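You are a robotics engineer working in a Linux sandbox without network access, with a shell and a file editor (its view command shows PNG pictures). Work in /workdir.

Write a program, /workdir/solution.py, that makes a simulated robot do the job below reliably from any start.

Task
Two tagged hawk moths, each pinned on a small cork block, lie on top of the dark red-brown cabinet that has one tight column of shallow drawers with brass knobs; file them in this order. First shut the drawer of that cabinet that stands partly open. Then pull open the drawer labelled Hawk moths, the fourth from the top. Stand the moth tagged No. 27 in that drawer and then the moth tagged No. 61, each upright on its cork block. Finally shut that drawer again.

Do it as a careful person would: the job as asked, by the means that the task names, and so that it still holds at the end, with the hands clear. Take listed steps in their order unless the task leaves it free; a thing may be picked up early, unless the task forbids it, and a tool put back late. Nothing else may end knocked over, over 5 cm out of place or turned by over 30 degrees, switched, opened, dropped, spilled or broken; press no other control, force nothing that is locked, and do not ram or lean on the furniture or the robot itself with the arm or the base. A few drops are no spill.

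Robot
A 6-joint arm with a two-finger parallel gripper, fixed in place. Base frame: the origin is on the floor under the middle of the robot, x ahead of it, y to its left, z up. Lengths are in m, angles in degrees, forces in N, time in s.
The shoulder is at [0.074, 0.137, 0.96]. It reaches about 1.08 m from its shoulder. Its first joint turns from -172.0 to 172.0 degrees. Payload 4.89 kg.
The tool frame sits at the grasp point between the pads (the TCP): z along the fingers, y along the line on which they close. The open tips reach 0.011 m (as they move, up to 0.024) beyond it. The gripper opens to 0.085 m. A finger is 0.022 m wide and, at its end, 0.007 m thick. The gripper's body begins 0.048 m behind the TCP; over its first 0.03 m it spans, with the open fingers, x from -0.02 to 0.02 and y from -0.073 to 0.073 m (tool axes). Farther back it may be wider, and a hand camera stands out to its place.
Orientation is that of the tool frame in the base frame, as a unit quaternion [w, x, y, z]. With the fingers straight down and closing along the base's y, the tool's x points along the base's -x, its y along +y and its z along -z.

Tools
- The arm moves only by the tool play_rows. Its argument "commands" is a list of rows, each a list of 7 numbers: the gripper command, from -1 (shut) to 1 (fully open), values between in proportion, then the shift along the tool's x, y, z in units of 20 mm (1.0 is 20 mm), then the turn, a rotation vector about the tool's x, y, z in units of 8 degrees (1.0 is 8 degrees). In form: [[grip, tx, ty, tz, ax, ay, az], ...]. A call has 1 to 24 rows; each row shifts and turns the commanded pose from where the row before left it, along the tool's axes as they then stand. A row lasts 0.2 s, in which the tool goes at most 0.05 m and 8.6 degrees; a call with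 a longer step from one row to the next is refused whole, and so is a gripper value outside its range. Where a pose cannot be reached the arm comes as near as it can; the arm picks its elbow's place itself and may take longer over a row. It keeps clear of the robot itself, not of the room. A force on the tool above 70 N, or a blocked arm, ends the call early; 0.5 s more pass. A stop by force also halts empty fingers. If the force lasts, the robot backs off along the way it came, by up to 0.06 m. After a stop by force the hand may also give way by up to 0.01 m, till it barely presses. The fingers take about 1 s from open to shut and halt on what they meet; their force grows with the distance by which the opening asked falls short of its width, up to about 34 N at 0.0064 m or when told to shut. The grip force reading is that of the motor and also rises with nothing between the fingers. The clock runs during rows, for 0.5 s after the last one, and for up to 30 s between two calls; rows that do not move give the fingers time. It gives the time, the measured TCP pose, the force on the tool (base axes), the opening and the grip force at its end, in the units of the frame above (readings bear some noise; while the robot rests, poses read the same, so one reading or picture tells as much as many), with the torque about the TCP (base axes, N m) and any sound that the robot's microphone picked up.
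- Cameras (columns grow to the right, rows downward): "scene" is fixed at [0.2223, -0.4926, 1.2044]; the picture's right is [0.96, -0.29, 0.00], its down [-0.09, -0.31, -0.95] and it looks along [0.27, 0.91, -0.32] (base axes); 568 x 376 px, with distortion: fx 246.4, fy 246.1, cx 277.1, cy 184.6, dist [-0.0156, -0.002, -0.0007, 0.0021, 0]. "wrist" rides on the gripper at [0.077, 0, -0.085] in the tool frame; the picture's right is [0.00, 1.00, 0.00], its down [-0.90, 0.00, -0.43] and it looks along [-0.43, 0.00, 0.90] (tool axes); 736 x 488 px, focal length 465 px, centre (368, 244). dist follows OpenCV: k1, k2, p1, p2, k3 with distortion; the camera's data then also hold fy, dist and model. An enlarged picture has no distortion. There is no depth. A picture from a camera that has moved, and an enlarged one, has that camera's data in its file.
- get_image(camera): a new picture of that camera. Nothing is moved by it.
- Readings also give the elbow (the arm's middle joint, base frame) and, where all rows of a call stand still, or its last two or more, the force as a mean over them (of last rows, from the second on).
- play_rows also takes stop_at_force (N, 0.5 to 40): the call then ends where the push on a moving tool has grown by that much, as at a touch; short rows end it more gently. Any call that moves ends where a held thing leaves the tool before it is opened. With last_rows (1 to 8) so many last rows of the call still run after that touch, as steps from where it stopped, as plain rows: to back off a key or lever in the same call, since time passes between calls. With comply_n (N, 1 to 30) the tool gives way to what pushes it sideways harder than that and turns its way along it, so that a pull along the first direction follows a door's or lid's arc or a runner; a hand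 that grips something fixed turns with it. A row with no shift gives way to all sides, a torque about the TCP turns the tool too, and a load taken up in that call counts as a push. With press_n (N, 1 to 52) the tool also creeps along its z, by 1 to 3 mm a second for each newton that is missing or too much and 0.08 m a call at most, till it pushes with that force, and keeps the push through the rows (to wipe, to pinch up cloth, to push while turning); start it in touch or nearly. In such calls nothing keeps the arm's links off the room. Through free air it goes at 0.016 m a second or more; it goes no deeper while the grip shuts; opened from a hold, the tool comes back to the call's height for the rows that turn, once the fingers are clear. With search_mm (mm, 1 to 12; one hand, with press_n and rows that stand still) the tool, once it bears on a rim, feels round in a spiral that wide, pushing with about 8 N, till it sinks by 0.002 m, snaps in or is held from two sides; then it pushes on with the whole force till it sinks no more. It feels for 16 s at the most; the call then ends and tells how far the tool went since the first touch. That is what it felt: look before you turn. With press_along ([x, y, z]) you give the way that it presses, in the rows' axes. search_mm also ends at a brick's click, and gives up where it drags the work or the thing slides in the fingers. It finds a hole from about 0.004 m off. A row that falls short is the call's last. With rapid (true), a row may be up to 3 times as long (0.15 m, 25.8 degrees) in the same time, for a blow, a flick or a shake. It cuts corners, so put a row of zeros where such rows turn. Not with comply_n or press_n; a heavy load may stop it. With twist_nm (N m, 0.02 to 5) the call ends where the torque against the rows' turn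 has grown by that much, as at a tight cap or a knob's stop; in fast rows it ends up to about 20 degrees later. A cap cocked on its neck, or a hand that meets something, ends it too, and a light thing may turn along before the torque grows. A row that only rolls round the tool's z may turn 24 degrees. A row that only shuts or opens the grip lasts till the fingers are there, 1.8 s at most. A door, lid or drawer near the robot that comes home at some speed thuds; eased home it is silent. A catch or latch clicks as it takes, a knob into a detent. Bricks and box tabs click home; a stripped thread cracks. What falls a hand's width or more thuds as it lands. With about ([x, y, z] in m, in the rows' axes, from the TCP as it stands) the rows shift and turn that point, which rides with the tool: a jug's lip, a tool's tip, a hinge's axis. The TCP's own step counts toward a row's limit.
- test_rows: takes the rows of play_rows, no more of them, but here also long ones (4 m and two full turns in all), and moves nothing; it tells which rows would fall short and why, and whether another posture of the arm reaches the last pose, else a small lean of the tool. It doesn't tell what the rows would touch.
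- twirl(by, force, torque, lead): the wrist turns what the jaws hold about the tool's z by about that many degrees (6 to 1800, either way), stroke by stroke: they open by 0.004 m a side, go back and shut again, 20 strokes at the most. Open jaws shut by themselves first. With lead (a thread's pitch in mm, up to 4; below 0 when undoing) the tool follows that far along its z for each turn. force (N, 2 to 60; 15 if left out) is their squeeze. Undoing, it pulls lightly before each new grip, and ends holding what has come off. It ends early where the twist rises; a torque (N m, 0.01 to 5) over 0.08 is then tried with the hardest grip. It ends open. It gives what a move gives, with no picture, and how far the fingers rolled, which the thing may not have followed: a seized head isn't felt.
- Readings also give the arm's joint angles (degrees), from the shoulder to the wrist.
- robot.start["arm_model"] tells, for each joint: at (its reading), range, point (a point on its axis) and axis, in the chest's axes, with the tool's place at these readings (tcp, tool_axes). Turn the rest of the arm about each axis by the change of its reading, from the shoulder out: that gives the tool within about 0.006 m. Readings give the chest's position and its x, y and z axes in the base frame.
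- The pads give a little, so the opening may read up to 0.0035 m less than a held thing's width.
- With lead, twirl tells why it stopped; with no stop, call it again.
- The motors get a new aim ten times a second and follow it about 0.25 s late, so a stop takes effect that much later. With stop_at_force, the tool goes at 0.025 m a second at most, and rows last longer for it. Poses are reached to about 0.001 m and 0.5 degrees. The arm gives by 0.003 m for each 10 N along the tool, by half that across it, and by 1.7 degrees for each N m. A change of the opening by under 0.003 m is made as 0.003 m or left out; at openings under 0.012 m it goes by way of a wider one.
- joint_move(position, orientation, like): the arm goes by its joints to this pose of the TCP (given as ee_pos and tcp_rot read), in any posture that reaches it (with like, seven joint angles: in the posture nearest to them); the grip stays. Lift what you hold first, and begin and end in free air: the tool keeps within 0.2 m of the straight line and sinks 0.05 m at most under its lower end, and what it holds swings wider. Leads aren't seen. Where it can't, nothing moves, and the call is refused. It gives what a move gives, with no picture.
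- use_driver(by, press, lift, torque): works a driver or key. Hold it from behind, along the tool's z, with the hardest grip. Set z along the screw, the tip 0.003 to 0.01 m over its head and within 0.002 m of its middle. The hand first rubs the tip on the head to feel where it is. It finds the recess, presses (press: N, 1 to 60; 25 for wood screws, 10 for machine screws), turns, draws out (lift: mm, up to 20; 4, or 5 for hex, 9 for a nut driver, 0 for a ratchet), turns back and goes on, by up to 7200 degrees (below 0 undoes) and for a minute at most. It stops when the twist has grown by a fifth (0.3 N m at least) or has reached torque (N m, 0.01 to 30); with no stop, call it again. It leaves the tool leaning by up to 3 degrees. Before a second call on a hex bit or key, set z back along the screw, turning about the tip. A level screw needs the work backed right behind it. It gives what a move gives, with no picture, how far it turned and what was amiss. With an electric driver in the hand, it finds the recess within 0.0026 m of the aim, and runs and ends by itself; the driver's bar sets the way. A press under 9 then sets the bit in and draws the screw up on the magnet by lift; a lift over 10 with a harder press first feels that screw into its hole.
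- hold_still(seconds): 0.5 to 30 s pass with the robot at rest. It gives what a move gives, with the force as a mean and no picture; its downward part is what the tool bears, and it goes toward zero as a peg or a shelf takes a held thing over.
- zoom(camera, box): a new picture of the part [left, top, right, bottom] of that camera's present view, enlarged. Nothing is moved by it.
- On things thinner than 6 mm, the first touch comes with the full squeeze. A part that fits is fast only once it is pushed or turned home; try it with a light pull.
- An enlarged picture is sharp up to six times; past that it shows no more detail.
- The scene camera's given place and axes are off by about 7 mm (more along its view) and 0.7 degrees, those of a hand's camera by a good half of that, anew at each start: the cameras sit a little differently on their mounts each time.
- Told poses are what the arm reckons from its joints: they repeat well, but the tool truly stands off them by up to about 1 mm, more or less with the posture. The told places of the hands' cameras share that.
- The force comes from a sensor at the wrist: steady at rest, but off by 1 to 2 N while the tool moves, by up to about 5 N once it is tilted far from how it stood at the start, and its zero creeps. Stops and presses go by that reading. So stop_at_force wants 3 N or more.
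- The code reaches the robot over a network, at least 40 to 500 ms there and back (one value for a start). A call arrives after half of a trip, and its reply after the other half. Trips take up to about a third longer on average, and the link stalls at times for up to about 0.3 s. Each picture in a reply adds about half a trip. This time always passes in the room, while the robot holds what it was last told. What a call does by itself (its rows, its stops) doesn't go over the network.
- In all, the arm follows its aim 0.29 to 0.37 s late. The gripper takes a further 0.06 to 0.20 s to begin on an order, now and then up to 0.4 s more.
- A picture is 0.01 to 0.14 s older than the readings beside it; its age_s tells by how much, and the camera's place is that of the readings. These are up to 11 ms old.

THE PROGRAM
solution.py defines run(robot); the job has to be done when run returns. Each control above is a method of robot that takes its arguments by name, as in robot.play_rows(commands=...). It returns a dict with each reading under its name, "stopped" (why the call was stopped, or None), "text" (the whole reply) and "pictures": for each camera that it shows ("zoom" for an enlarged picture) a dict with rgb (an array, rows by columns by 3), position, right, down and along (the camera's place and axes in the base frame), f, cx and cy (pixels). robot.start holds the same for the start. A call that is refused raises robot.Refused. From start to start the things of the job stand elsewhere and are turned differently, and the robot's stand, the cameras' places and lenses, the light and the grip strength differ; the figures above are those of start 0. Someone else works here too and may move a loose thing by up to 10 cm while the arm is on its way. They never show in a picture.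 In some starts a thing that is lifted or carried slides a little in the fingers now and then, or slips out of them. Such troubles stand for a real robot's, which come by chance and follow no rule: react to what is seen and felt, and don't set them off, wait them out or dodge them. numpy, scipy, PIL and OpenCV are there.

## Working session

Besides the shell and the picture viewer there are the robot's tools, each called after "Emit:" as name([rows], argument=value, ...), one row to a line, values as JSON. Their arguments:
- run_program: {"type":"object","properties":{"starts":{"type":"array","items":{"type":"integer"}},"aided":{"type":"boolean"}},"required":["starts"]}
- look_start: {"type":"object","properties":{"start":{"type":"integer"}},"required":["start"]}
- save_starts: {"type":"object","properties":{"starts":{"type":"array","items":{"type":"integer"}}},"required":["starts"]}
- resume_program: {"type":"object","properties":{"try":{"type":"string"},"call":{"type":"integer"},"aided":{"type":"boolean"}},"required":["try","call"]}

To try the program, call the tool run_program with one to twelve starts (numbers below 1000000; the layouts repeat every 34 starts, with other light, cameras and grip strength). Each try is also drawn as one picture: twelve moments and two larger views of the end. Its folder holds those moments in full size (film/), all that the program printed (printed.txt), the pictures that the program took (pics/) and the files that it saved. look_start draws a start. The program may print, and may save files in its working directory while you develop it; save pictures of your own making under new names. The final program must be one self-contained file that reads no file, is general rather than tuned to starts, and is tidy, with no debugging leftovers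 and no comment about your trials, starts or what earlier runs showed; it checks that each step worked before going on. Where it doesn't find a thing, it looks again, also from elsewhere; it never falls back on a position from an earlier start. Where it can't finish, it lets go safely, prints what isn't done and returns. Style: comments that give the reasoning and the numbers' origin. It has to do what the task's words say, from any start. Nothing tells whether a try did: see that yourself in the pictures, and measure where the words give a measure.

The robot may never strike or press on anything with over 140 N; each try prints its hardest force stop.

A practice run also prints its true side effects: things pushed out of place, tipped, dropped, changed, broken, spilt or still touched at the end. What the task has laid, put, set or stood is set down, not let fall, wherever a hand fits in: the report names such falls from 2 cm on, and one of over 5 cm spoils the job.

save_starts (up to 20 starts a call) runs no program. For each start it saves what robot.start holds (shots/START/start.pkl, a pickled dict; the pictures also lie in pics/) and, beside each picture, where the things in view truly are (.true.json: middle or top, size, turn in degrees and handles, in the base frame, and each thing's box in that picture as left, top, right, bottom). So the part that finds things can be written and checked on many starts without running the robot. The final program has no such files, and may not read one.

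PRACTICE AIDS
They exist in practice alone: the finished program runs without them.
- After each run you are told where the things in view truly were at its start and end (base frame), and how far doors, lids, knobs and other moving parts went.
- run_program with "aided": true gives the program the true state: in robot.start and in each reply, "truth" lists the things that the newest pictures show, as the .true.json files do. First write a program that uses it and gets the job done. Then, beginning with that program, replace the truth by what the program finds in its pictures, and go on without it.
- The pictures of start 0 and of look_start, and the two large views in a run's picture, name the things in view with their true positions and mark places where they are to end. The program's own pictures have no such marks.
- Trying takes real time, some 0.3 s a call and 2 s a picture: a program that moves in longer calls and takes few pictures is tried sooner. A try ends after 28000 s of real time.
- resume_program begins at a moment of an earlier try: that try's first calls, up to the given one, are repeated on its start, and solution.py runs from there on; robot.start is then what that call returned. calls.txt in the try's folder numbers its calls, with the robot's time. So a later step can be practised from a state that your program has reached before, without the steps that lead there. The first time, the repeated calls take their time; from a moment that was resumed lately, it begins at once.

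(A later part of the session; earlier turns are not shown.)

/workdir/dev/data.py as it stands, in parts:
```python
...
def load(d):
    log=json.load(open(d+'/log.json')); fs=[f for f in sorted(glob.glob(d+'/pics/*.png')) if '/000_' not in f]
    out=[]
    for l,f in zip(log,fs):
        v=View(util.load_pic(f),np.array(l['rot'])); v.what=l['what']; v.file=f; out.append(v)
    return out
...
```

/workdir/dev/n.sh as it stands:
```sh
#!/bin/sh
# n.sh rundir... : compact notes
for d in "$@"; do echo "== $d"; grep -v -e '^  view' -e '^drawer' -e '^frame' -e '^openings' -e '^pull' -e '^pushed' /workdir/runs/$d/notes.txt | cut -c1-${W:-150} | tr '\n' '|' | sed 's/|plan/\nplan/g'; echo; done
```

```bash
cd /workdir; cat dev/src/f_see.py
```

```text
# ---------------------------------------------------------------- seeing the cabinet

LABELS = LABEL_AT + DRAWER_Z[:, None] * UP


def pale_patches(view):
    """Both ends, in pixels, of each small pale patch on dark red-brown wood.

    In the blue channel the labels are several times as bright as wood and brass."""
    blue = cv2.GaussianBlur(view.rgb[..., 2], (0, 0), 0.6)
    ground = cv2.morphologyEx(cv2.blur(blue, (3, 3)), cv2.MORPH_OPEN, np.ones((41, 41)))
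    pale = (blue > 1.6 * ground + 8) & (blue > 0.55 * ground + 0.45 * cv2.dilate(blue, np.ones((7, 7))))
    count, numbers, stats, _ = cv2.connectedComponentsWithStats(pale.astype(np.uint8))
    patches = []
    for number in np.flatnonzero((stats[:, 4] > 20) & (stats[:, 4] < 6000)):
        left, top, width, height = stats[number, :4]
        area = np.s_[max(top - 5, 0):top + height + 5, max(left - 5, 0):left + width + 5]
        patch = filled(numbers[area] == number)
        rim = cv2.dilate(patch, np.ones((9, 9))) > cv2.dilate(patch, np.ones((5, 5)))
        around, within = (np.median(view.rgb[area][part], axis=0) for part in (rim, patch > 0))
        if around[0] > 1.25 * around[1] and within[1] > 2 * around[1] and within[2] > 0.55 * within[0]:
            middle, way, (length, _) = long_axis(patch)
            patches.append(middle + [area[1].start, area[0].start] + np.outer([-0.5, 0.5], length * way))
    return np.array(patches).reshape(-1, 2, 2)


def filled(mask):
    """The convex hull of a mask: it closes the lettering in a label."""
    hull = cv2.convexHull(cv2.findNonZero(mask.astype(np.uint8)))
    return cv2.fillConvexPoly(np.zeros(mask.shape, np.uint8), hull, 1)


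def long_axis(mask):
    """Middle, direction and size of the rectangle that has the mask's moments."""
    pixels = np.argwhere(mask)[:, ::-1]
    spread, ways = np.linalg.eigh(np.cov(pixels.T))
    return pixels.mean(axis=0), ways[:, 1] * np.copysign(1, ways[0, 1]), np.sqrt(12 * np.abs(spread[::-1]))


def find_cabinet(view):
    """The cabinet's x, y and turn in the base frame, roughly, or None.

    Each patch is tried as each drawer's label.  The right choice puts five or more
    patches of a label's length at the drawers' heights, one over the other."""
    patches = pale_patches(view)
    middles = patches.mean(axis=1)
    best, most = None, 4.5
    for middle, z in itertools.product(middles, LABELS[:, 2]):
        spot = view.at_height(middle, z)
        column = view.project(spot + (LABELS[:, 2:] - z) * UP)
        pitch = np.linalg.norm(np.gradient(column, axis=0), axis=1)
        apart = np.linalg.norm(column[:, None] - middles, axis=-1)
        ends = view.at_height(patches[apart.argmin(axis=1)], LABELS[:, 2:])
        spans = ends[:, 1] - ends[:, 0]
        miss = apart.min(axis=1) / (0.15 * pitch + 1e-9)
        hit = (miss < 1) & (np.abs(np.linalg.norm(spans, axis=1) / LABEL_SIZE[0] - 1) < 0.3)
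        score = np.sum(1 - 0.5 * miss[hit] ** 2)
        if score > most and (spot - view.eye) @ view.axes[:, 2] > 0:
            best, most = (ends[hit].mean(axis=(0, 1)), spans[hit]), score
    if best is None:
        return None
    spot, spans = best
    outs = np.cross(UP, spans)
    out = unit(np.median(outs * np.sign(outs @ (view.eye - spot))[:, None], axis=0))
    along = np.cross(out, UP)
    origin = spot - LABEL_AT[0] * along - LABEL_AT[1] * out
    return np.array([*origin[:2], np.degrees(np.arctan2(along[1], along[0]))])


def trace_label(view, middle):
    """Two points on the middle line of a label near that place, in pixels, or None."""
    step = 0.0004
    points = sheet(middle, ALONG, -UP, (0.115, 0.056), step)
    blue = view.colours(points)[..., 2]
    dark, light = np.percentile(blue, [30, 88])
    count, numbers, stats, _ = cv2.connectedComponentsWithStats((blue > 0.6 * dark + 0.4 * light).astype(np.uint8))
    if count < 2:
        return None
    centre, way, size = long_axis(filled(numbers == 1 + np.argmax(stats[1:, 4])))
    if np.any(np.abs(size * step - LABEL_SIZE) > [0.004, 0.005]):
        return None     # partly hidden, or not as far away as that place
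    ends = step * (centre + np.outer([-0.5, 0.5], LABEL_SIZE[0] / step * way))
    return view.project(points[0, 0] + ends[:, :1] * ALONG - ends[:, 1:] * UP)


def read_fronts(view, doubt):
    """For each drawer whose label shows: how far out it is, and the label's traced ends.

    The doubt is how far the cabinet may be from where it is believed to be."""
    fronts = {}
    for middle in pale_patches(view).mean(axis=1):
        places = view.at_height(middle, LABELS[:, 2])
        aside, out, _ = (places - LABELS).T
        possible = np.flatnonzero((np.abs(aside) < doubt) & (out > -2 * doubt) & (out < TRAVEL + doubt))
        for index in possible[np.argsort(np.abs(out[possible]))]:       # shut is likelier than open
            ends = trace_label(view, places[index])
            if ends is not None:
                fronts[index] = view.at_height(ends.mean(axis=0), LABELS[index, 2])[1] - LABEL_AT[1], ends
                break
    return fronts


def frame_of(placing):
    """Origin and axes from x, y and turn."""
    return np.array([*placing[:2], 0]), turn_about(UP, placing[2])


def calibrate(views, placing, mount, doubt):
    """Refine the cabinet's placing and the camera's mount on the shut drawers' labels.

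    The camera sits about 0.004 m and 0.4 degrees off its told place; views with the
    hand rolled differently tell that apart from where the cabinet is."""
    sights = []
    for view in views:
        fronts = read_fronts(view.place(*frame_of(placing), mount), doubt)
        sights += [(view, LABELS[index] + np.outer([-0.5, 0.5], LABEL_SIZE[0] * ALONG), ends)
                   for index, (out, ends) in fronts.items() if abs(out) < 2 * doubt]

    def misfit(guess):
        for view in views:
            view.place(*frame_of(guess[:3]), guess[3:])
        pixels = [(view.project(points) - ends).ravel() / 0.4 for view, points, ends in sights]
        return np.concatenate(pixels + [guess[3:6] / 0.004, guess[6:] / 0.35])

    if len(sights) < 4:
        return None
    fit = least_squares(misfit, np.r_[placing, mount], loss="soft_l1", f_scale=2.0, x_scale="jac")
    misfit(fit.x)
    return fit.x[:3], fit.x[3:]


# ---------------------------------------------------------------- seeing the moths

# The right half of a moth from above, in mm of its own frame, traced in enlarged pictures.
PINK_PARTS = [(0, 1), (3, 0), (12, -3.5), (8, -7), (3, -4), (2.7, -8), (0.7, -17), (0, -17)]
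WHOLE_MOTH = [(0, 9), (3, 5), (26, 7), (18, -2.5), (8, -1), (14, -4), (8, -8), (3, -4), (0.7, -17), (0, -17)]


def pinkness(colours):
    """About 0 for cork and pine and 0.15 for a moth's pink, in light or shade.

    It is taken against the brightest nearby, which mutes the dark red wood beside a block."""
    red, green, blue = np.moveaxis(colours, -1, 0)
    return (red + blue - 2 * green) / (cv2.blur(cv2.dilate(red + green + blue, np.ones((9, 9))), (7, 7)) + 12)


def blueness(colours):
    """Whatever its kind, a moth is bluer than cork and pine."""
    red, _, blue = np.moveaxis(colours, -1, 0)
    return 0.25 * np.log((blue + 6) / (red + 6))


def shape_matches(view, area, z, tint, outline, least, yaws=np.arange(0, 360, 9.0)):
    """Specimens standing at that height in an area (x0, x1, y0, y1), the plainest first.

    A tint of the picture, laid flat at 0.001 m a pixel, must correlate with the outline
    by at least so much, in a disc that just holds the outline."""
    outline = np.vstack([outline, np.multiply(outline, [-1, 1])[::-1]])
    reach = int(np.linalg.norm(outline, axis=1).max()) + 1
    middle = np.array([np.mean(area[:2]), np.mean(area[2:]), z])
    feet = sheet(middle, ALONG, OUT, np.diff(area)[::2] + 0.002 * reach, 0.001)
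    image = tint(cv2.GaussianBlur(view.colours(feet + WING_Z * UP), (0, 0), 0.6))
    inside = np.s_[reach:-reach, reach:-reach]
    disc = np.hypot(*np.ogrid[-reach:reach + 1, -reach:reach + 1]) <= reach
    disc = (disc / disc.sum()).astype(np.float32)
    # The small constant keeps mere grain on a plain surface from scoring.
    spread = np.sqrt(np.abs(cv2.filter2D(image ** 2, -1, disc) - cv2.filter2D(image, -1, disc) ** 2) + 0.012 ** 2)
    scores = []
    for axes in turn_about(UP, yaws):
        corners = np.round(4 * (outline @ axes[:2, :2].T + reach) + 1.5).astype(np.int32)     # four times as fine
        fine = cv2.fillPoly(np.zeros(4 * np.array(disc.shape), np.float32), [corners], 1)
        shape = cv2.GaussianBlur(cv2.resize(fine, disc.shape, interpolation=cv2.INTER_AREA), (0, 0), 0.7)
        shape -= np.sum(disc * shape)
        scores.append((cv2.filter2D(image, -1, disc * shape / np.sqrt(np.sum(disc * shape ** 2))) / spread)[inside])
    score, yaw = np.max(scores, axis=0), yaws[np.argmax(scores, axis=0)]
    peaks = (score > least) & (score == cv2.dilate(score, np.ones((61, 61))))
    return [Block(feet[inside][peaks][i], wrap(yaw[peaks][i])) for i in np.argsort(-score[peaks])]


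def fit_edges(view, block):
    """Refine a pose, within 0.002 m and 6 degrees, by the contrast across the block's edges.

    These are the four edges of its top and the lower edges of the sides in view."""
    dx, dy, spin = combinations(np.arange(-4, 5), np.arange(-4, 5), np.arange(-6, 7))
    feet, yaws = block.foot + 0.0005 * np.column_stack([dx, dy, 0 * dx]), block.yaw + spin
    outward = turn_about(UP, (yaws[:, None] + [0, 90, 180, 270]).ravel())[:, :, 0].reshape(-1, 4, 3)
    middles = feet[:, None] + outward * BLOCK[[0, 1, 0, 1], None] / 2
    along = np.cross(UP, outward) * BLOCK[[1, 0, 1, 0], None]
    lower = middles[:, :, None] + np.linspace(-0.44, 0.44, 12)[:, None] * along[:, :, None]
    edges = np.stack([lower + BLOCK[2] * UP, lower], axis=1)
    across = 0.0008 * outward[:, None, :, None]
    inner, outer = (np.log(view.colours((edges + way).reshape(len(feet), -1, 3)) + 6) for way in (-across, across))
    # Thirds of an edge count apart, as the ground may change along it; the root keeps
    # one strong edge from outweighing the others.
    change = np.sqrt(np.linalg.norm((inner - outer).reshape(-1, 2, 4, 3, 4, 3).mean(axis=4), axis=-1)).mean(axis=3)
    shows = np.clip(dot(unit(view.eye - middles), outward) / 0.1, 0, 1)
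    best = np.argmax(np.sum(change[:, 0] + shows * np.maximum(change[:, 1] - 0.25, 0), axis=1))
    return Block(feet[best], wrap(yaws[best]))


def moths_on_top(view):
    """The pink specimens that stand on the cabinet, if seen from 40 degrees up or more.

    A moth in full view correlates by 0.8 to 0.9, red wood and other things by up to 0.7."""
    solid = {name: thing for name, thing in FURNITURE.items() if name != "loose things"}
    return [fit_edges(view, block)
            for block in shape_matches(view, (-HALF_WIDTH, HALF_WIDTH, BACK_Y, FRONT_Y), TOP_Z, pinkness, PINK_PARTS, 0.75)
            if unit(view.eye - block.foot)[2] > 0.64
            and in_line_of_sight(view.eye[None], block.foot[None] + WING_Z * UP, solid)[0]]


def specimens_in_drawer(view, area, z):
    """The pink specimens on a drawer's floor, and the others; bare pine correlates by up to 0.5."""
    pink = shape_matches(view, area, z, pinkness, PINK_PARTS, 0.65)
    others = [block for block in shape_matches(view, area, z, blueness, WHOLE_MOTH, 0.55) if not among(block, pink)]
    return [fit_edges(view, block) for block in pink], [fit_edges(view, block) for block in others]


def still_there(view, block):
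    """The block's place in a near view, or None if the moth is not within 0.006 m of it.

    It may lie in the hand's shadow or be seen at a slant, so less likeness will do."""
    area = np.repeat(block.foot[:2], 2) + [-0.01, 0.01, -0.01, 0.01]
    for seen in shape_matches(view, area, block.foot[2], pinkness, PINK_PARTS, 0.5, np.array([block.yaw])):
        if among(seen, [block], 0.006):
            return fit_edges(view, Block(seen.foot, block.yaw))
    return None


# The tags' lettering at 0.4 mm a character: "No.", then each number of TAG_ORDER.
LETTERING = """
    .++++.....+++.................... ..................... .....++.+............
    ..+###....+#..................... ..................... ....++..++...........
    ...++#+....+..................... ..................... ...+#...+#...........
    ...+.##....+..................... ..................... ...##....+...........
    ...+.+#+...+....++++++........... ....+.+#+...#######.. ...##.........++#....
    ...+..##...+...+#...+#+.......... ...#...##+.+#######.. ..+##..++.....+##....
    ...+..+##..+...##....##.......... ..+#...+#+..#....++.. ..+##...+#.....##+...
    ...+...##+.+..+#+....##.......... ...+...##........+... ..+##...+#+....+#+...
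    ...+....##++..+#+....##.......... .......#+.......++... ..+#+....##....+#+...
    ...+....+##+..+#+....##.......... ......++.......+#.... ..+#+....##....+#+...
    ...+.....##+...#+....##.......... .....+.........#+.... ...##...+#+....+#+...
    ..++.....+##...##....#+...+#+.... ....++..+#+....#..... ...+#...+#+....##+...
    ..+#+.....#+....#+..+#....##+.... ...#######+...+#..... ....#+..++.....##+...
    ..++.............+++......++..... ...+++++++....##..... .....+++.......+++...
    ................................. ..............##..... .....................
    ................................. ..............##..... .....................
"""


def tag_corners(block):
    x, z = combinations([-0.013, 0.013], [0.002, 0.010])
    return block.foot + np.column_stack([x, np.full(4, -BLOCK[1] / 2 - 0.001), z]) @ block_axes(block).T


def read_tag(view, block):
    """The number on a specimen's tag, or None if it is not plainly one of the two."""
    rows = [[[".+#".index(mark) for mark in word] for word in line.split()] for line in LETTERING.strip().split("\n")]
    prefix, *numbers = (np.array(word, np.float32) for word in zip(*rows))
    texts = [cv2.GaussianBlur(cv2.resize(np.hstack([prefix, number]), None, fx=2, fy=2), (0, 0), 1.2)
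             for number in numbers]
    best, digits = 0.55, None
    # Seen at a slant, a degree's error in the block's turn tilts the writing by several.
    for yaw in block.yaw + np.arange(-3, 3.1, 0.75):
        face = sheet(tag_corners(block).mean(axis=0), turn_about(UP, yaw)[:, 0], -UP, (0.04, 0.028), 0.0002)
        light = np.log(cv2.GaussianBlur(view.colours(face).sum(axis=-1), (0, 0), 0.8) + 10)
        ink = cv2.morphologyEx(light, cv2.MORPH_CLOSE, np.ones((9, 9))) - light
        for text in texts:
            _, match, _, (left, top) = cv2.minMaxLoc(cv2.matchTemplate(ink, text, cv2.TM_CCOEFF_NORMED))
            if match > best:
                best, digits = match, ink[top:top + len(text), left:left + text.shape[1]][:, 2 * prefix.shape[1]:]
    if digits is None:
        return None
    matches = [np.corrcoef(digits.ravel(), text[:, 2 * prefix.shape[1]:].ravel())[0, 1] for text in texts]
    return TAG_ORDER[np.argmax(matches)] if max(matches) > max(0.55, min(matches) + 0.25) else None
```

```bash
cd /workdir; cat dev/src/g_job.py; cat dev/devhooks.py dev/build.sh
```

```text
# ---------------------------------------------------------------- the job

OPEN = TRAVEL - 0.011       # pulled out this far, a drawer is just short of its stop
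AJAR = 0.0025               # the pictures tell a drawer's opening to about 0.001 m
KNOB_GAP = 0.046            # 0.012 m to spare on each side of a knob
FILING_Z = DRAWER_Z[HAWK_MOTHS] - FLOOR_DROP
FILING_FLOOR = "floor", HAWK_MOTHS


def points_over(area, z):
    return np.array([(x, y, z) for x in np.linspace(*area[:2], 4) for y in np.linspace(*area[2:], 4)])


class Job:
    def __init__(self, robot):
        self.robot, self.arm = robot, Arm(robot)
        self.body = self.arm.body
        self.placing, self.mount = None, np.zeros(6)
        self.label_views = []
        self.openings = np.zeros(len(DRAWER_Z))
        self.waiting = list(TAG_ORDER)      # tags of the moths still to be filed
        self.last_seen = {}                 # their blocks, by tag
        self.setbacks = 0                   # with the moth that is being filed
        self.collection = []                # the specimens that belong in the open drawer

    # ------------------------------------------------------------ looking

    def obstacles(self, blocks=None):
        """What to keep clear of; with blocks given, these stand in for the loose things."""
        things = cabinet_obstacles(self.openings)
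        if self.openings[HAWK_MOTHS] > AJAR:
            things["collection"] = box(-INSIDE_X, INSIDE_X, FRONT_Y, FRONT_Y + self.openings[HAWK_MOTHS],
                                       FILING_Z, FILING_Z + PIN_Z)
        if blocks is not None:
            del things["loose things"]
            things.pop("collection", None)
            things.update({("block", i): block_obstacle(block) for i, block in enumerate(blocks)})
        return things

    def picture(self):
        self.arm.rest()
        return self._view(self.robot.get_image(camera="wrist")["pictures"]["wrist"])

    def _view(self, picture):
        view = View(picture, self.body.axes @ self.arm.pose()[1])
        return view.place(self.body.origin, self.body.axes, self.mount)

    def enlarged(self, view, points):
        """A sharper picture of the points in the present view; it is sharp up to six times."""
        size = np.array(view.rgb.shape[1::-1])
        pixels = view.project(points)
        span = size * np.clip(np.max(np.ptp(pixels, axis=0) / size), 1 / 6, 1)
        corner = np.clip((pixels.min(axis=0) + pixels.max(axis=0) - span) / 2, 0, size - span)
        part = [int(v) for v in (*corner, *(corner + span))]
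        return self._view(self.robot.zoom(camera="wrist", box=part)["pictures"]["zoom"])

    def look(self, points, eyes, costs, roll=None, obstacles=None):
        """A picture of the points from the best eye in reach, or None."""
        obstacles = obstacles or self.obstacles()
        joints = plan_view(self.arm, obstacles, points, eyes, costs, roll) if len(eyes) else None
        if joints is None:
            return None
        try:
            self.arm.go(joints, obstacles)
        except Trouble:
            return None
        self.arm.set_gap(FULL_GAP)
        return self.picture()

    def look_from(self, eye, points, roll=None, obstacles=None):
        """A picture of the points from as near to the eye as the arm can come, or None."""
        eyes = eye + np.column_stack(combinations(*3 * [np.arange(-0.14, 0.15, 0.07)]))
        eyes = eyes[in_line_of_sight(eyes, points.mean(axis=0)[None], {"chamber": FURNITURE["chamber"]})]
        return self.look(points, eyes, 4 * np.linalg.norm(eyes - eye, axis=1), roll, obstacles)

    # ------------------------------------------------------------ the cabinet

    def find_cabinet(self):
        """Look around with the arm drawn in, where the hand is above all furniture."""
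        for bend, aside in ((97, 0), (109, -12), (87, 12)):     # 52, 40 and 62 degrees below the level
            for base in (-45, 0, 45, -75):
                self.arm.go(np.array([base + aside, -18.0, 103, bend, 90, 0]), {})
                view = self.picture()
                placing = find_cabinet(view)
                if placing is not None and self.study_fronts(view, placing):
                    return
        raise Trouble("the cabinet is not to be seen")

    def study_fronts(self, first_view, placing):
        """Fix the cabinet's frame from three nearer views; False if they do not bear it out."""
        self.placing, self.label_views = placing, [first_view]
        self.body.origin, self.body.axes = frame_of(placing)
        # As yet any drawer may be out, and the cabinet may be 0.03 m from where it seems.
        obstacles = {name: thing + [0, 0, 0, 0.02, 0.02, 0, 0] for name, thing in FURNITURE.items()}
        obstacles["drawers"] = box(-0.30, 0.30, FRONT_Y, TRAVEL + 0.03, 0, TOP_Z)
        column = np.vstack([LABELS[[0, 6]], LABELS[2] + 0.15 * OUT])
        points = np.vstack([column - 0.05 * ALONG, column + 0.05 * ALONG])
        for eye, roll in (((-0.03, 0.40, 1.02), 0), ((0.08, 0.44, 1.02), -80), ((-0.08, 0.26, 1.03), 80)):
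            view = self.look_from(np.array(eye), points, roll, obstacles)
            if view is not None:
                self.label_views.append(view)
        if len(self.label_views) > 2 and self.recalibrate(0.025) and self.recalibrate(0.008):
            self.note_openings(self.label_views[1:])
            return True
        self.body.origin, self.body.axes, self.mount = np.zeros(3), np.eye(3), np.zeros(6)
        return False

    def recalibrate(self, doubt):
        result = calibrate(self.label_views, self.placing, self.mount, doubt)
        if result is not None:
            self.placing, self.mount = result
            self.body.origin, self.body.axes = frame_of(self.placing)
        return result is not None

    def note_openings(self, views):
        """Take the drawers' openings from their labels; gives the drawers that were seen."""
        seen = {}
        for view in views:
            for index, (out, _) in read_fronts(view, 0.008).items():
                seen.setdefault(index, []).append(out)
        for index, outs in seen.items():
            self.openings[index] = np.median(outs) if np.median(outs) > AJAR else 0.0
        DEV.note("openings", {int(k): round(1000 * float(np.median(v)), 1) for k, v in seen.items() if k < 4 or abs(np.median(v)) > 0.002})
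        return seen

    def check_drawer(self, index):
        """See how far out a drawer is, after moving it."""
        label = LABELS[index] + self.openings[index] * OUT
        column = np.vstack([label, LABELS[[0, index]]])
        points = np.vstack([column - 0.05 * ALONG, column + 0.05 * ALONG])
        for offset in ((-0.12, 0.26, 0.20), (-0.04, 0.20, 0.32), (-0.22, 0.24, 0.28)):
            view = self.look_from(label + offset, points)
            if view is not None and index in self.note_openings([view]):
                self.label_views.append(view)
                return
        raise Trouble(f"the label of drawer {index + 1} is not to be seen")

    def shut_drawer(self, index):
        """Ease a drawer home with the finger tips, harder only if it needs it."""
        arm = self.arm
        for force in (12, 22, 38, 38):
            if self.openings[index] == 0:
                return
            stroke = plan_push(arm, index, self.openings, (self.openings[index], 0))
            if stroke is None:
                raise Trouble(f"drawer {index + 1} is out of reach")
            touch, back = stroke.pos + self.openings[index] * OUT, -0.05 * stroke.rot[:, 2]
            arm.set_gap(0)
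            arm.go(self.body.joints(touch + back, stroke.rot), self.obstacles())
            arm.line(touch + 0.008 * OUT, stroke.rot)
            # The aim lies past home, so that the push ends by force.
            stopped = arm.line(stroke.pos - 0.008 * OUT, stop_at_force=force)
            self.openings[index] = max((arm.pose()[0] - stroke.pos) @ OUT, 0)
            DEV.note("pushed", index, bool(stopped), round((arm.pose()[0] - stroke.pos) @ OUT, 4), arm.force().round(1))
            arm.shift(back)
            self.check_drawer(index)
        if self.openings[index]:
            raise Trouble(f"drawer {index + 1} does not go home")

    def shut_open_drawers(self):
        # From the top down, as an open drawer hides those under it.
        for _ in DRAWER_Z:
            if self.openings.any():
                self.shut_drawer(int(np.flatnonzero(self.openings)[0]))
        self.recalibrate(0.008)
        DEV.frame(self)

    def open_drawer(self):
        arm, index = self.arm, HAWK_MOTHS
        for _ in range(4):
            stroke = plan_pull(arm, index, self.openings, (self.openings[index], OPEN), KNOB_GAP)
            if stroke is None:
                raise Trouble("the knob is out of reach")
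            knob, back = stroke.pos + self.openings[index] * OUT, -0.05 * stroke.rot[:, 2]
            arm.set_gap(KNOB_GAP)
            arm.go(self.body.joints(knob + back, stroke.rot), self.obstacles())
            arm.settle(knob + back, stroke.rot)
            arm.line(knob, stop_at_force=5)
            arm.rest()
            unloaded = arm.force()
            arm.set_gap(0)
            while abs(arm.gap() - 2 * KNOB_RADIUS) < 0.005 and self.openings[index] < OPEN - 0.002:
                # Give way to most of any side load: the arm yields 0.15 mm a newton.
                aside = 0.0001 * (arm.force() - unloaded) * [1, 0, 1]
                stopped = arm.shift(min(OPEN - self.openings[index], 0.085) * OUT + aside, stop_at_force=35)
                self.openings[index] = max((arm.aimed_pose()[0] - stroke.pos) @ OUT, 0)
                DEV.note("pull", round(self.openings[index], 3), stopped, (arm.force() - unloaded).round(1), arm.gap())
                if stopped:
                    break
            arm.set_gap(KNOB_GAP)
            arm.shift(back)
            self.check_drawer(index)
            if self.openings[index] > OPEN - 0.02:
                return
        raise Trouble("the Hawk moths drawer does not come out")

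    # ------------------------------------------------------------ the moths

    def drawer_area(self):
        """Where the middle of a specimen can be in the open drawer, and be seen."""
        return -INSIDE_X + 0.018, INSIDE_X - 0.018, 0.005, INSIDE_Y + self.openings[HAWK_MOTHS] - 0.02

    def look_into_drawer(self, wanted):
        """The pink specimens in the drawer and the others, once so many show or all views are tried."""
        area, pink, others = self.drawer_area(), [], []
        for eye in ((-0.03, 0.19, 0.52), (0.08, 0.26, 0.55), (-0.14, 0.24, 0.55)):
            view = self.look_from(eye + FILING_Z * UP, points_over(area, FILING_Z))
            if view is not None:
                for known, seen in zip((pink, others), specimens_in_drawer(view, area, FILING_Z)):
                    known += [block for block in seen if not among(block, pink + others)]
                if len(pink + others) >= wanted:
                    break
        DEV.blocks("drawer", self, pink + others)
        return pink, others

    def survey_drawer(self):
        self.collection = sum(self.look_into_drawer(1), [])

    def strays_in_drawer(self):
        """Pink specimens in the drawer beyond those that belong there."""
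        pink, others = self.look_into_drawer(len(self.collection))
        if len(pink + others) == len(self.collection):
            self.collection = pink + others         # some may have been moved
        return [block for block in pink if not among(block, self.collection)]

    def find_moths(self):
        """The blocks of all moths that wait: on the cabinet, or dropped into the drawer."""
        left, front = (-0.30, -0.12, -0.42, 0), (-0.28, 0.18, -0.12, 0)
        right, back = (0, 0.30, -0.14, 0), (-0.28, -0.04, -0.46, -0.28)
        found = []
        for area, offset in ((left, (-0.04, 0.06, 0.38)), (front, (0, 0.08, 0.33)), (None, None),
                             (right, (-0.06, 0.10, 0.30)), (back, (-0.12, 0.08, 0.32)),
                             (left, (-0.10, 0.15, 0.32)), (front, (-0.10, 0.14, 0.36))):
            if area is None:
                seen = self.strays_in_drawer()
            else:
                points = points_over(area, TOP_Z)
                view = self.look_from(points.mean(axis=0) + offset, points)
                seen = [] if view is None else moths_on_top(view)
            found += [block for block in seen if not among(block, found)]
            if len(found) == len(self.waiting):
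                DEV.blocks("moths", self, found)
                return found
        raise Trouble(f"{len(found)} loose moths are to be seen instead of {len(self.waiting)}")

    def read(self, block, others):
        """The number on a block's tag, or None if no view of it tells."""
        tag = tag_corners(block)
        eyes = eyes_around(tag.mean(axis=0), [0.18, 0.24, 0.30, 0.38], np.arange(0, 360, 15), np.arange(20, 81, 10))
        ways = eyes - tag.mean(axis=0)
        facing = unit(ways) @ -block_axes(block)[:, 1]
        usable = (facing > 0.15) & in_line_of_sight(eyes, tag, self.obstacles(others))
        # Near and square on is best; low views are a little awkward.
        costs = 0.6 * np.linalg.norm(ways, axis=1) / np.clip(facing, 0.01, 0.6) + 0.3 * (1 - unit(ways)[:, 2])
        around = block.foot + points_over((-0.035, 0.035, -0.035, 0.035), BLOCK[2] / 2)
        for _ in range(2):
            view = self.look(around, eyes[usable], costs[usable])
            number = None if view is None else read_tag(self.enlarged(view, around), block)
            DEV.note("tag", number, view is not None)
            if number or view is None:
                return number
            usable &= np.linalg.norm(eyes - view.eye, axis=1) > 0.1
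        return None

    def tell_apart(self, blocks):
        """The blocks by tag, or None.  Of two moths, one known is enough."""
        if len(blocks) == 1:
            return {self.waiting[0]: blocks[0]}
        orders = [dict(zip(self.waiting, order)) for order in (blocks, blocks[::-1])]
        # One that stands just as it was last seen is the same one.
        for order in orders:
            if any(among(order[tag], [old], 0.008) and abs(wrap(order[tag].yaw - old.yaw)) < 6
                   for tag, old in self.last_seen.items()):
                return order
        numbers = [self.read(blocks[0], blocks[1:]), self.read(blocks[1], blocks[:1])]
        fitting = [order for order in orders
                   if all(number is None or order[number] is block for number, block in zip(numbers, blocks))]
        return fitting[0] if len(fitting) == 1 else None

    def plan(self, block, others, onto_top):
        """How to bring a block to a free spot in the drawer or, tag outward, on the top."""
        obstacles = self.obstacles(others + self.collection)
        if onto_top:
            support, z, yaws = "cabinet", TOP_Z, np.arange(120, 241, 30.0)
            xs, ys = np.arange(-0.24, 0.2, 0.02), np.arange(-0.2, -0.055, 0.01)
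        else:
            support, z, yaws = FILING_FLOOR, FILING_Z, np.arange(0, 360, 30.0)
            xs, ys = np.arange(-0.22, 0.221, 0.02), np.arange(0.03, self.drawer_area()[3], 0.005)
        # Best like the rest of the collection, with the tag to the front; else square.
        spots = free_spots(xs, ys, z, yaws, 0.3 * (yaws != 180) + 0.3 * (yaws % 90 != 0), obstacles, support)
        # A moth carried out over the others could fall on them; spots at the back need no such way.
        spots[:, 4] += 8 * np.maximum(spots[:, 1] - 0.05, 0)

        def vary(costs):
            """After a setback, the next plan should not be the very same."""
            return costs + 0.15 * self.setbacks * self.arm.random.random(len(costs))

        transfer = plan_transfer(self.body, block, "cabinet" if block.foot[2] == TOP_Z else FILING_FLOOR,
                                 spots, support, obstacles, vary)
        if transfer is None:
            raise Trouble("the moth cannot be reached or has no free spot")
        return transfer

    def holds(self, grasp):
        """The pads give, so the opening reads up to 0.0035 m less than the block's width."""
        return grasp.width - 0.0045 < self.arm.gap() < grasp.widest + 0.002

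    def pick_up(self, block, grasp):
        """Shut the fingers on the block, after a last look that it is still there."""
        arm, before = self.arm, grasp.pos + back_off(grasp.rot)
        arm.set_gap(grasp.gap)
        arm.go(self.body.joints(before, grasp.rot), self.obstacles())
        arm.settle(before, grasp.rot)
        now = still_there(self.picture(), block)
        if now is None:
            raise Trouble("the moth is not where it was")
        DEV.note("before", ((now.foot - block.foot)[:2] * 1000).round(1), round(wrap(now.yaw - block.yaw), 1))
        # This view is exact across the fingers, where it counts, and less so along them.
        place = grasp.pos + grasp.rot[:, 1] * dot(now.foot - block.foot, grasp.rot[:, 1])
        stopped = arm.line(place, stop_at_force=4)
        if np.linalg.norm(arm.pose()[0] - place) < 0.004:
            # This gives the full force, yet fingers that lose the block do not shut on the moth.
            arm.set_gap(grasp.width - 0.008)
            DEV.note("grasp", bool(stopped), arm.gap(), arm.reading["grip_force"], arm.force().round(0))
            if self.holds(grasp):
                return
        self.let_go(grasp)
        raise Trouble("the fingers did not get round the block")

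    def lower(self, level):
        """Bring the block down by feel, to where the TCP should be at that level.

        False if it comes to bear higher up than a slide in the fingers could explain."""
        for force in (4, 7):        # an early stop may be no more than the sensor's noise
            stopped = self.arm.line(level - 0.005 * UP, stop_at_force=force)
            DEV.note("down", bool(stopped), round(1000 * (self.arm.pose()[0] - level)[2], 1), self.arm.gap())
            if self.arm.pose()[0][2] - level[2] < 0.003:
                break
        return self.arm.pose()[0][2] - level[2] < BLOCK[2]

    def let_go(self, grasp):
        """Open the fingers as far as there is room for, and draw them off the moth."""
        self.arm.set_gap(grasp.gap)
        pos, rot = self.arm.aimed_pose()
        for away in (back_off(rot), 0.04 * UP):
            joints = self.body.joints(*straight(pos, rot, pos + away, rot))
            clearance = self.body.clearance(joints, grasp.gap, self.obstacles([]), ("cabinet", FILING_FLOOR))
            if clearance.min() > min(clearance[0], 0.003) - 0.003:
                self.arm.shift(away, speed=0.08)
                return

    def move_moth(self, block, others, onto_top=False):
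        """Pick a specimen up and stand it on a free spot, which is returned."""
        arm = self.arm
        grasp, positions, rots, end, spot = self.plan(block, others, onto_top)
        DEV.note("plan", "lean %.0f sk %.0f" % (np.degrees(np.arccos(min(1, -grasp.rot[2, 2]))), grasp.skew), grasp.width, "spot", spot.foot[:2].round(3), spot.yaw)
        self.pick_up(block, grasp)
        stopped = arm.follow(positions, rots)
        DEV.note("carried", stopped and stopped[:45], arm.gap(), arm.pose()[0].round(3) if stopped else "")
        stands = not stopped and self.holds(grasp) and self.lower(end)
        if not self.holds(grasp):
            self.let_go(grasp)
            raise Trouble("the moth slipped out of the fingers")
        if not stands:
            # Take it back the way it came rather than let it fall.
            pos, rot = arm.pose()
            nearest = np.argmin(np.linalg.norm(positions - pos, axis=1) + angle_between(rots, rot) / 300)
            arm.line(positions[nearest], rots[nearest])
            arm.follow(positions[nearest::-1], rots[nearest::-1])
            self.lower(grasp.pos)
            self.let_go(grasp)
            raise Trouble("something is in the moth's way")
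        self.let_go(grasp)
        return spot

    def file_moth(self, tag):
        """Each round begins with a fresh look, since moths get moved and may slip."""
        for self.setbacks in range(10):
            try:
                blocks = self.find_moths()
                self.last_seen = self.tell_apart(blocks) or {}
                if not self.last_seen:
                    self.move_moth(blocks[0], blocks[1:], onto_top=True)    # so that its tag shows
                    continue
                block = self.last_seen[tag]
                # One that has slipped into the drawer is set down anew, if that can be done at all.
                if block.foot[2] == TOP_Z or self.setbacks < 6:
                    self.move_moth(block, [other for other in blocks if other is not block])
                del self.last_seen[tag]
                # Only an upright moth shows its outline at the wings' height.
                pink, others = self.look_into_drawer(len(self.collection) + 1)
                new = [block for block in pink if not among(block, self.collection)]
                if not new:
                    raise Trouble("the moth does not stand in the drawer")
                self.collection += new[:1]
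                self.waiting.remove(tag)
                return
            except Trouble as trouble:
                print(f"No. {tag}: {trouble}; looking again.")
        raise Trouble(f"No. {tag} could not be filed")


def run(robot):
    job = Job(robot)
    steps = [("find the cabinet", job.find_cabinet),
             ("shut the drawer that stands open", job.shut_open_drawers),
             ("open the Hawk moths drawer", job.open_drawer),
             ("see what is in it", job.survey_drawer),
             *[(f"file No. {tag}", partial(job.file_moth, tag)) for tag in TAG_ORDER],
             ("shut the Hawk moths drawer", partial(job.shut_drawer, HAWK_MOTHS))]
    for number, (_, step) in enumerate(steps):
        try:
            step()
        except (Trouble, robot.Refused) as trouble:
            print(f"Stopped: {trouble}.  Not done: {'; '.join(name for name, _ in steps[number:])}.")
            return
    print("Both moths are filed and the drawers are shut.")


class Dev:
    def __init__(s): s.f=None; s.n=0
    def note(s,*a):
        if s.f is None: s.f=open('notes.txt','w')
        print(*a,file=s.f,flush=True)
    def frame(s,job):
        s.note('frame',job.placing.round(5).tolist(),job.mount.round(5).tolist())
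    def blocks(s,what,job,blocks):
        s.note(what,len(blocks),' '.join('(%.0f %.0f %.0f)'%(b.foot[0]*1000,b.foot[1]*1000,b.yaw) for b in blocks))
DEV=Dev()
_view0=Job._view
def _view(self,picture):
    import sys,json
    v=_view0(self,picture)
    names=[]; f=sys._getframe(1)
    while f is not None and len(names)<6: names.append(f.f_code.co_name); f=f.f_back
    with open('views.jsonl','a') as o: print(json.dumps(dict(what=[n for n in names if n not in('picture','look','look_from')][0],by=names,rot=v.tool_rot.tolist(),origin=self.body.origin.tolist(),axes=self.body.axes.tolist(),mount=self.mount.tolist(),t=self.arm.reading['t'],openings=self.openings.tolist())),file=o)
    DEV.note('  view',DEV.n,[n for n in names if n not in('picture','look','look_from')][0],'t',self.arm.reading['t'],v.eye.round(2)); DEV.n+=1
    return v
Job._view=_view
#!/bin/sh
# build.sh dev|final
cd /workdir/dev
if [ "$1" = final ]; then cat src/[a-z]_*.py | grep -v '^ *DEV\.' > ../solution.py; else cat src/[a-z]_*.py devhooks.py > ../solution.py; fi
python3 -m py_compile ../solution.py && wc -l ../solution.py; rm -rf ../__pycache__
```

```bash
cd /workdir; cat runs/011_start97/notes.txt; cat runs/011_start97/calls.txt; cat runs/011_start97/printed.txt; ls runs/011_start97 runs/011_start97/pics; dev/n.sh 011_start44 011_start45
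```

```text
  view 0 find_cabinet t 9.9 [ 0.38 -0.13  1.25]
  view 1 find_cabinet t 15.3 [0.37 0.13 1.25]
EARLY a row fell short [ 42.6 -17.9 103.   97.2  90.3   0.3] [ 45. -18. 103.  97.  90.   0.]
EARLY a row fell short [ 42.5 -17.9 103.   97.2  90.2   0.2] [ 45. -18. 103.  97.  90.   0.]
EARLY a row fell short [ 42.5 -17.9 103.   97.2  90.2   0.2] [ 45. -18. 103.  97.  90.   0.]
1 5.7 s play_rows
2 8.4 s play_rows
3 9.9 s hold_still
4 10.4 s get_image
5 13.8 s play_rows
6 15.3 s hold_still
7 15.8 s get_image
8 19.1 s play_rows
9 20.4 s play_rows
10 21.7 s play_rows
Stopped: the arm does not get through.  Not done: find the cabinet; shut the drawer that stands open; open the Hawk moths drawer; see what is in it; file No. 27; file No. 61; shut the Hawk moths drawer.
runs/011_start97:
calls.txt
film
film.png
notes.txt
pics
printed.txt
solution.py
views.jsonl

runs/011_start97/pics:
000_scene.json
000_scene.png
000_wrist.json
000_wrist.png
005_wrist.json
005_wrist.png
009_wrist.json
009_wrist.png
== 011_start44
moths 2 (-98 -53 -6) (-230 -324 -16)|tag 27 True|tag 61 True
plan lean 15 sk 0 0.056 spot [-0.06   0.035] 0.0|before [0.5 1. ] 2.0|grasp False 0.0563 33.7 [ 1. -0. -0.]|carried stopped in row 21: the held thing left the to 0.048 [-0.06   0.045  0.717]|moths 2 (-230 -324 -17) (-66 39 -2)
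plan lean 15 sk 0 0.056 spot [-0.06   0.035] 0.0|before [ 0.5 -0.5] -1.0|grasp False 0.0561 33.5 [ 1. -1. -0.]|carried None 0.0561 |down True 0.5 0.0561|moths 1 (-230 -324 -16)
plan lean 15 sk 0 0.056 spot [0.08  0.035] 0.0|before [ 1. -1.] 0.0|grasp False 0.0561 33.1 [-0. -1.  2.]|carried None 0.0561 |down True -0.0 0.0561|
== 011_start45
moths 2 (-182 -208 80) (-80 -52 81)|tag None False|tag 61 True
plan lean 15 sk 0 0.056 spot [-0.06   0.035] 0.0|before [-0.5 -0.5] 0.0|moths 2 (-182 -147 78) (-80 -53 82)
plan lean 20 sk 0 0.056 spot [-0.06   0.035] 0.0|before [0.  0.5] 0.0|grasp False 0.0559 38.2 [0. 0. 1.]|carried None 0.0559 |down True 5.5 0.0559|down True 5.4 0.0559|moths 1 (-80 -52 82)
plan lean 20 sk 0 0.048 spot [0.08  0.035] 90.0|before [-0.5  0. ] -1.0|grasp False 0.0479 38.6 [ 1. -1.  1.]|carried None 0.0479 |down True 0.1 0.0479|
```

View /workdir/runs/011_start97/film.png

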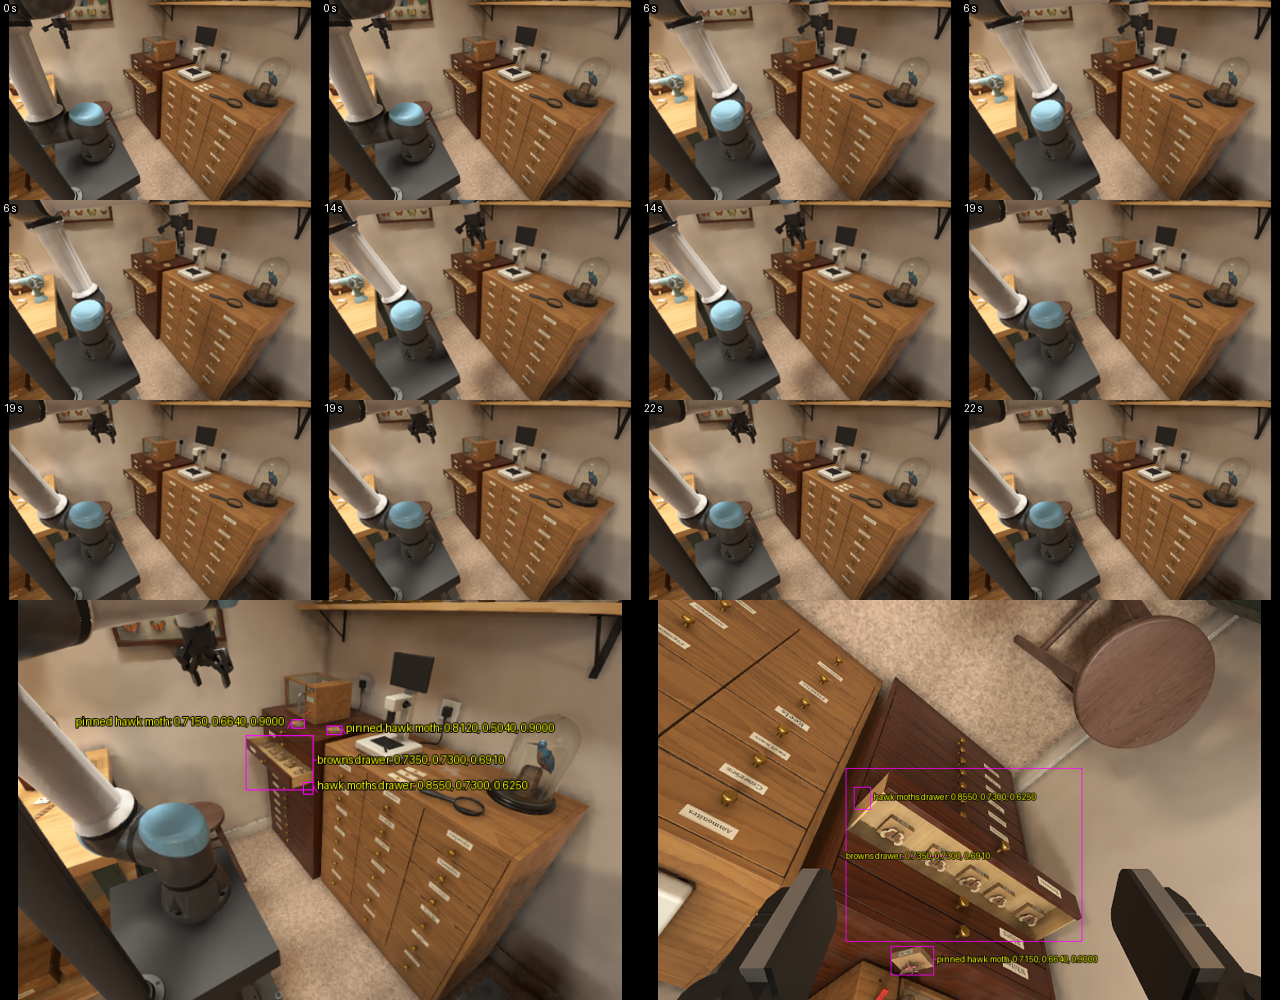

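```bash
cd /workdir; cat dev/t23.py; python3 - <<'E'
import pickle
for s in (0,29):
    d=pickle.load(open(f'shots/{s}/start.pkl','rb'))
    print(s,d['arm_model'], d['joint angles'])
E
```

```text
from offline import *
arm,bl=setup(4); b=arm.body
for q in ([-107.7,-11.8,96.2,91.5,89.9,-43.8],[-107.7,-8.6,93.9,85.3,90,-107.7],[-109.8,7.5,84.7,92.2,90,-109.8],[-90,-14,98,96,90,0],[-80,-14,98,96,90,0]):
    print(q,b.clearance(np.array(q),0.085,{}).round(3))
ob=cabinet_obstacles(np.eye(12)[2]*0.12)
arms=[setup(s)[0] for s in range(34)]
for post in ([-14,98,96],[-14,100,108],[-14,98,86],[-22,108,98],[-28,114,98],[-28,114,110],[-28,114,88],[-32,120,100]):
    J=np.array([[j,*post,90,0] for j in range(-80,81,10)],float)
    cl=np.array([a.body.clearance(J,0.085,ob) for a in arms])
    b.origin,b.axes=np.zeros(3),np.eye(3)
    p,R=b.pose(J[8]); al=R@CAMERA_AXES[:,2]
    print(post,'eye',(p+R@CAMERA_AT).round(2),'down %.0f'%np.degrees(-np.arcsin(al[2])),'min',(cl.min(0)*1000).astype(int),cl.argmin(0)[[0,8,16]])
print([int(np.degrees(np.arctan2(*((a.body.origin+a.body.axes@LABEL_AT)[:2]-[0.074,0])[::-1]))) for a in arms])
0 {'at': [-5.79, 5.61, 0.0, 84.6, 90.26, 89.98, -5.82], 'range': [[-170.0, 170.0], [-95.0, 112.0], [0.0, 0.0], [2.0, 164.0], [-66.0, 273.0], [-170.0, 170.0], [-175.0, 175.0]], 'point': [[0.06, 0.0, 0.0], [0.0739, 0.1373, 0.0], [0.0739, 0.1373, 0.0], [0.1021, 0.0028, 0.423], [0.4921, -0.0368, 0.4215], [0.5049, 0.0896, 0.4215], [0.6045, 0.0795, 0.3216]], 'axis': [[0.0, 0.0, 1.0], [0.1008, 0.9949, 0.0], [0.0, 0.0, 0.0], [0.1008, 0.9949, 0.0], [-0.1008, -0.9949, 0.0], [-0.9949, 0.1008, -0.0008], [0.0009, 0.0003, -1.0]], 'slides': [False, False, False, False, False, False, False], 'tcp': [0.6046, 0.0796, 0.1795], 'tool_axes': [[-1.0, -0.0005, -0.0009], [-0.0005, 1.0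, 0.0003], [0.0009, 0.0003, -1.0]]} [-5.8, 5.6, 0.0, 84.6, 90.3, 90.0, -5.8]
29 {'at': [15.59, 3.39, 0.0, 79.45, 82.85, 90.01, 15.61], 'range': [[-170.0, 170.0], [-95.0, 112.0], [0.0, 0.0], [2.0, 164.0], [-66.0, 273.0], [-170.0, 170.0], [-175.0, 175.0]], 'point': [[0.06, 0.0, 0.0], [0.0229, 0.1329, 0.0], [0.0229, 0.1329, 0.0], [0.0823, 0.0135, 0.4243], [0.4569, 0.118, 0.4731], [0.4228, 0.2404, 0.4731], [0.5191, 0.2672, 0.3732]], 'axis': [[0.0, 0.0, 1.0], [-0.2688, 0.9632, 0.0], [0.0, 0.0, 0.0], [-0.2688, 0.9632, 0.0], [0.2688, -0.9632, 0.0], [-0.9632, -0.2688, -0.0002], [0.0002, -0.0001, -1.0]], 'slides': [False, False, False, False, False, False, False], 'tcp': [0.5192, 0.2672, 0.2311], 'tool_axes': [[-1.0, 0.0003, -0.0002], [0.0003, 1.0, -0.0001], [0.0002, -0.0001, -1.0]]} [15.6, 3.4, 0.0, 79.4, 82.8, 90.0, 15.6]
```

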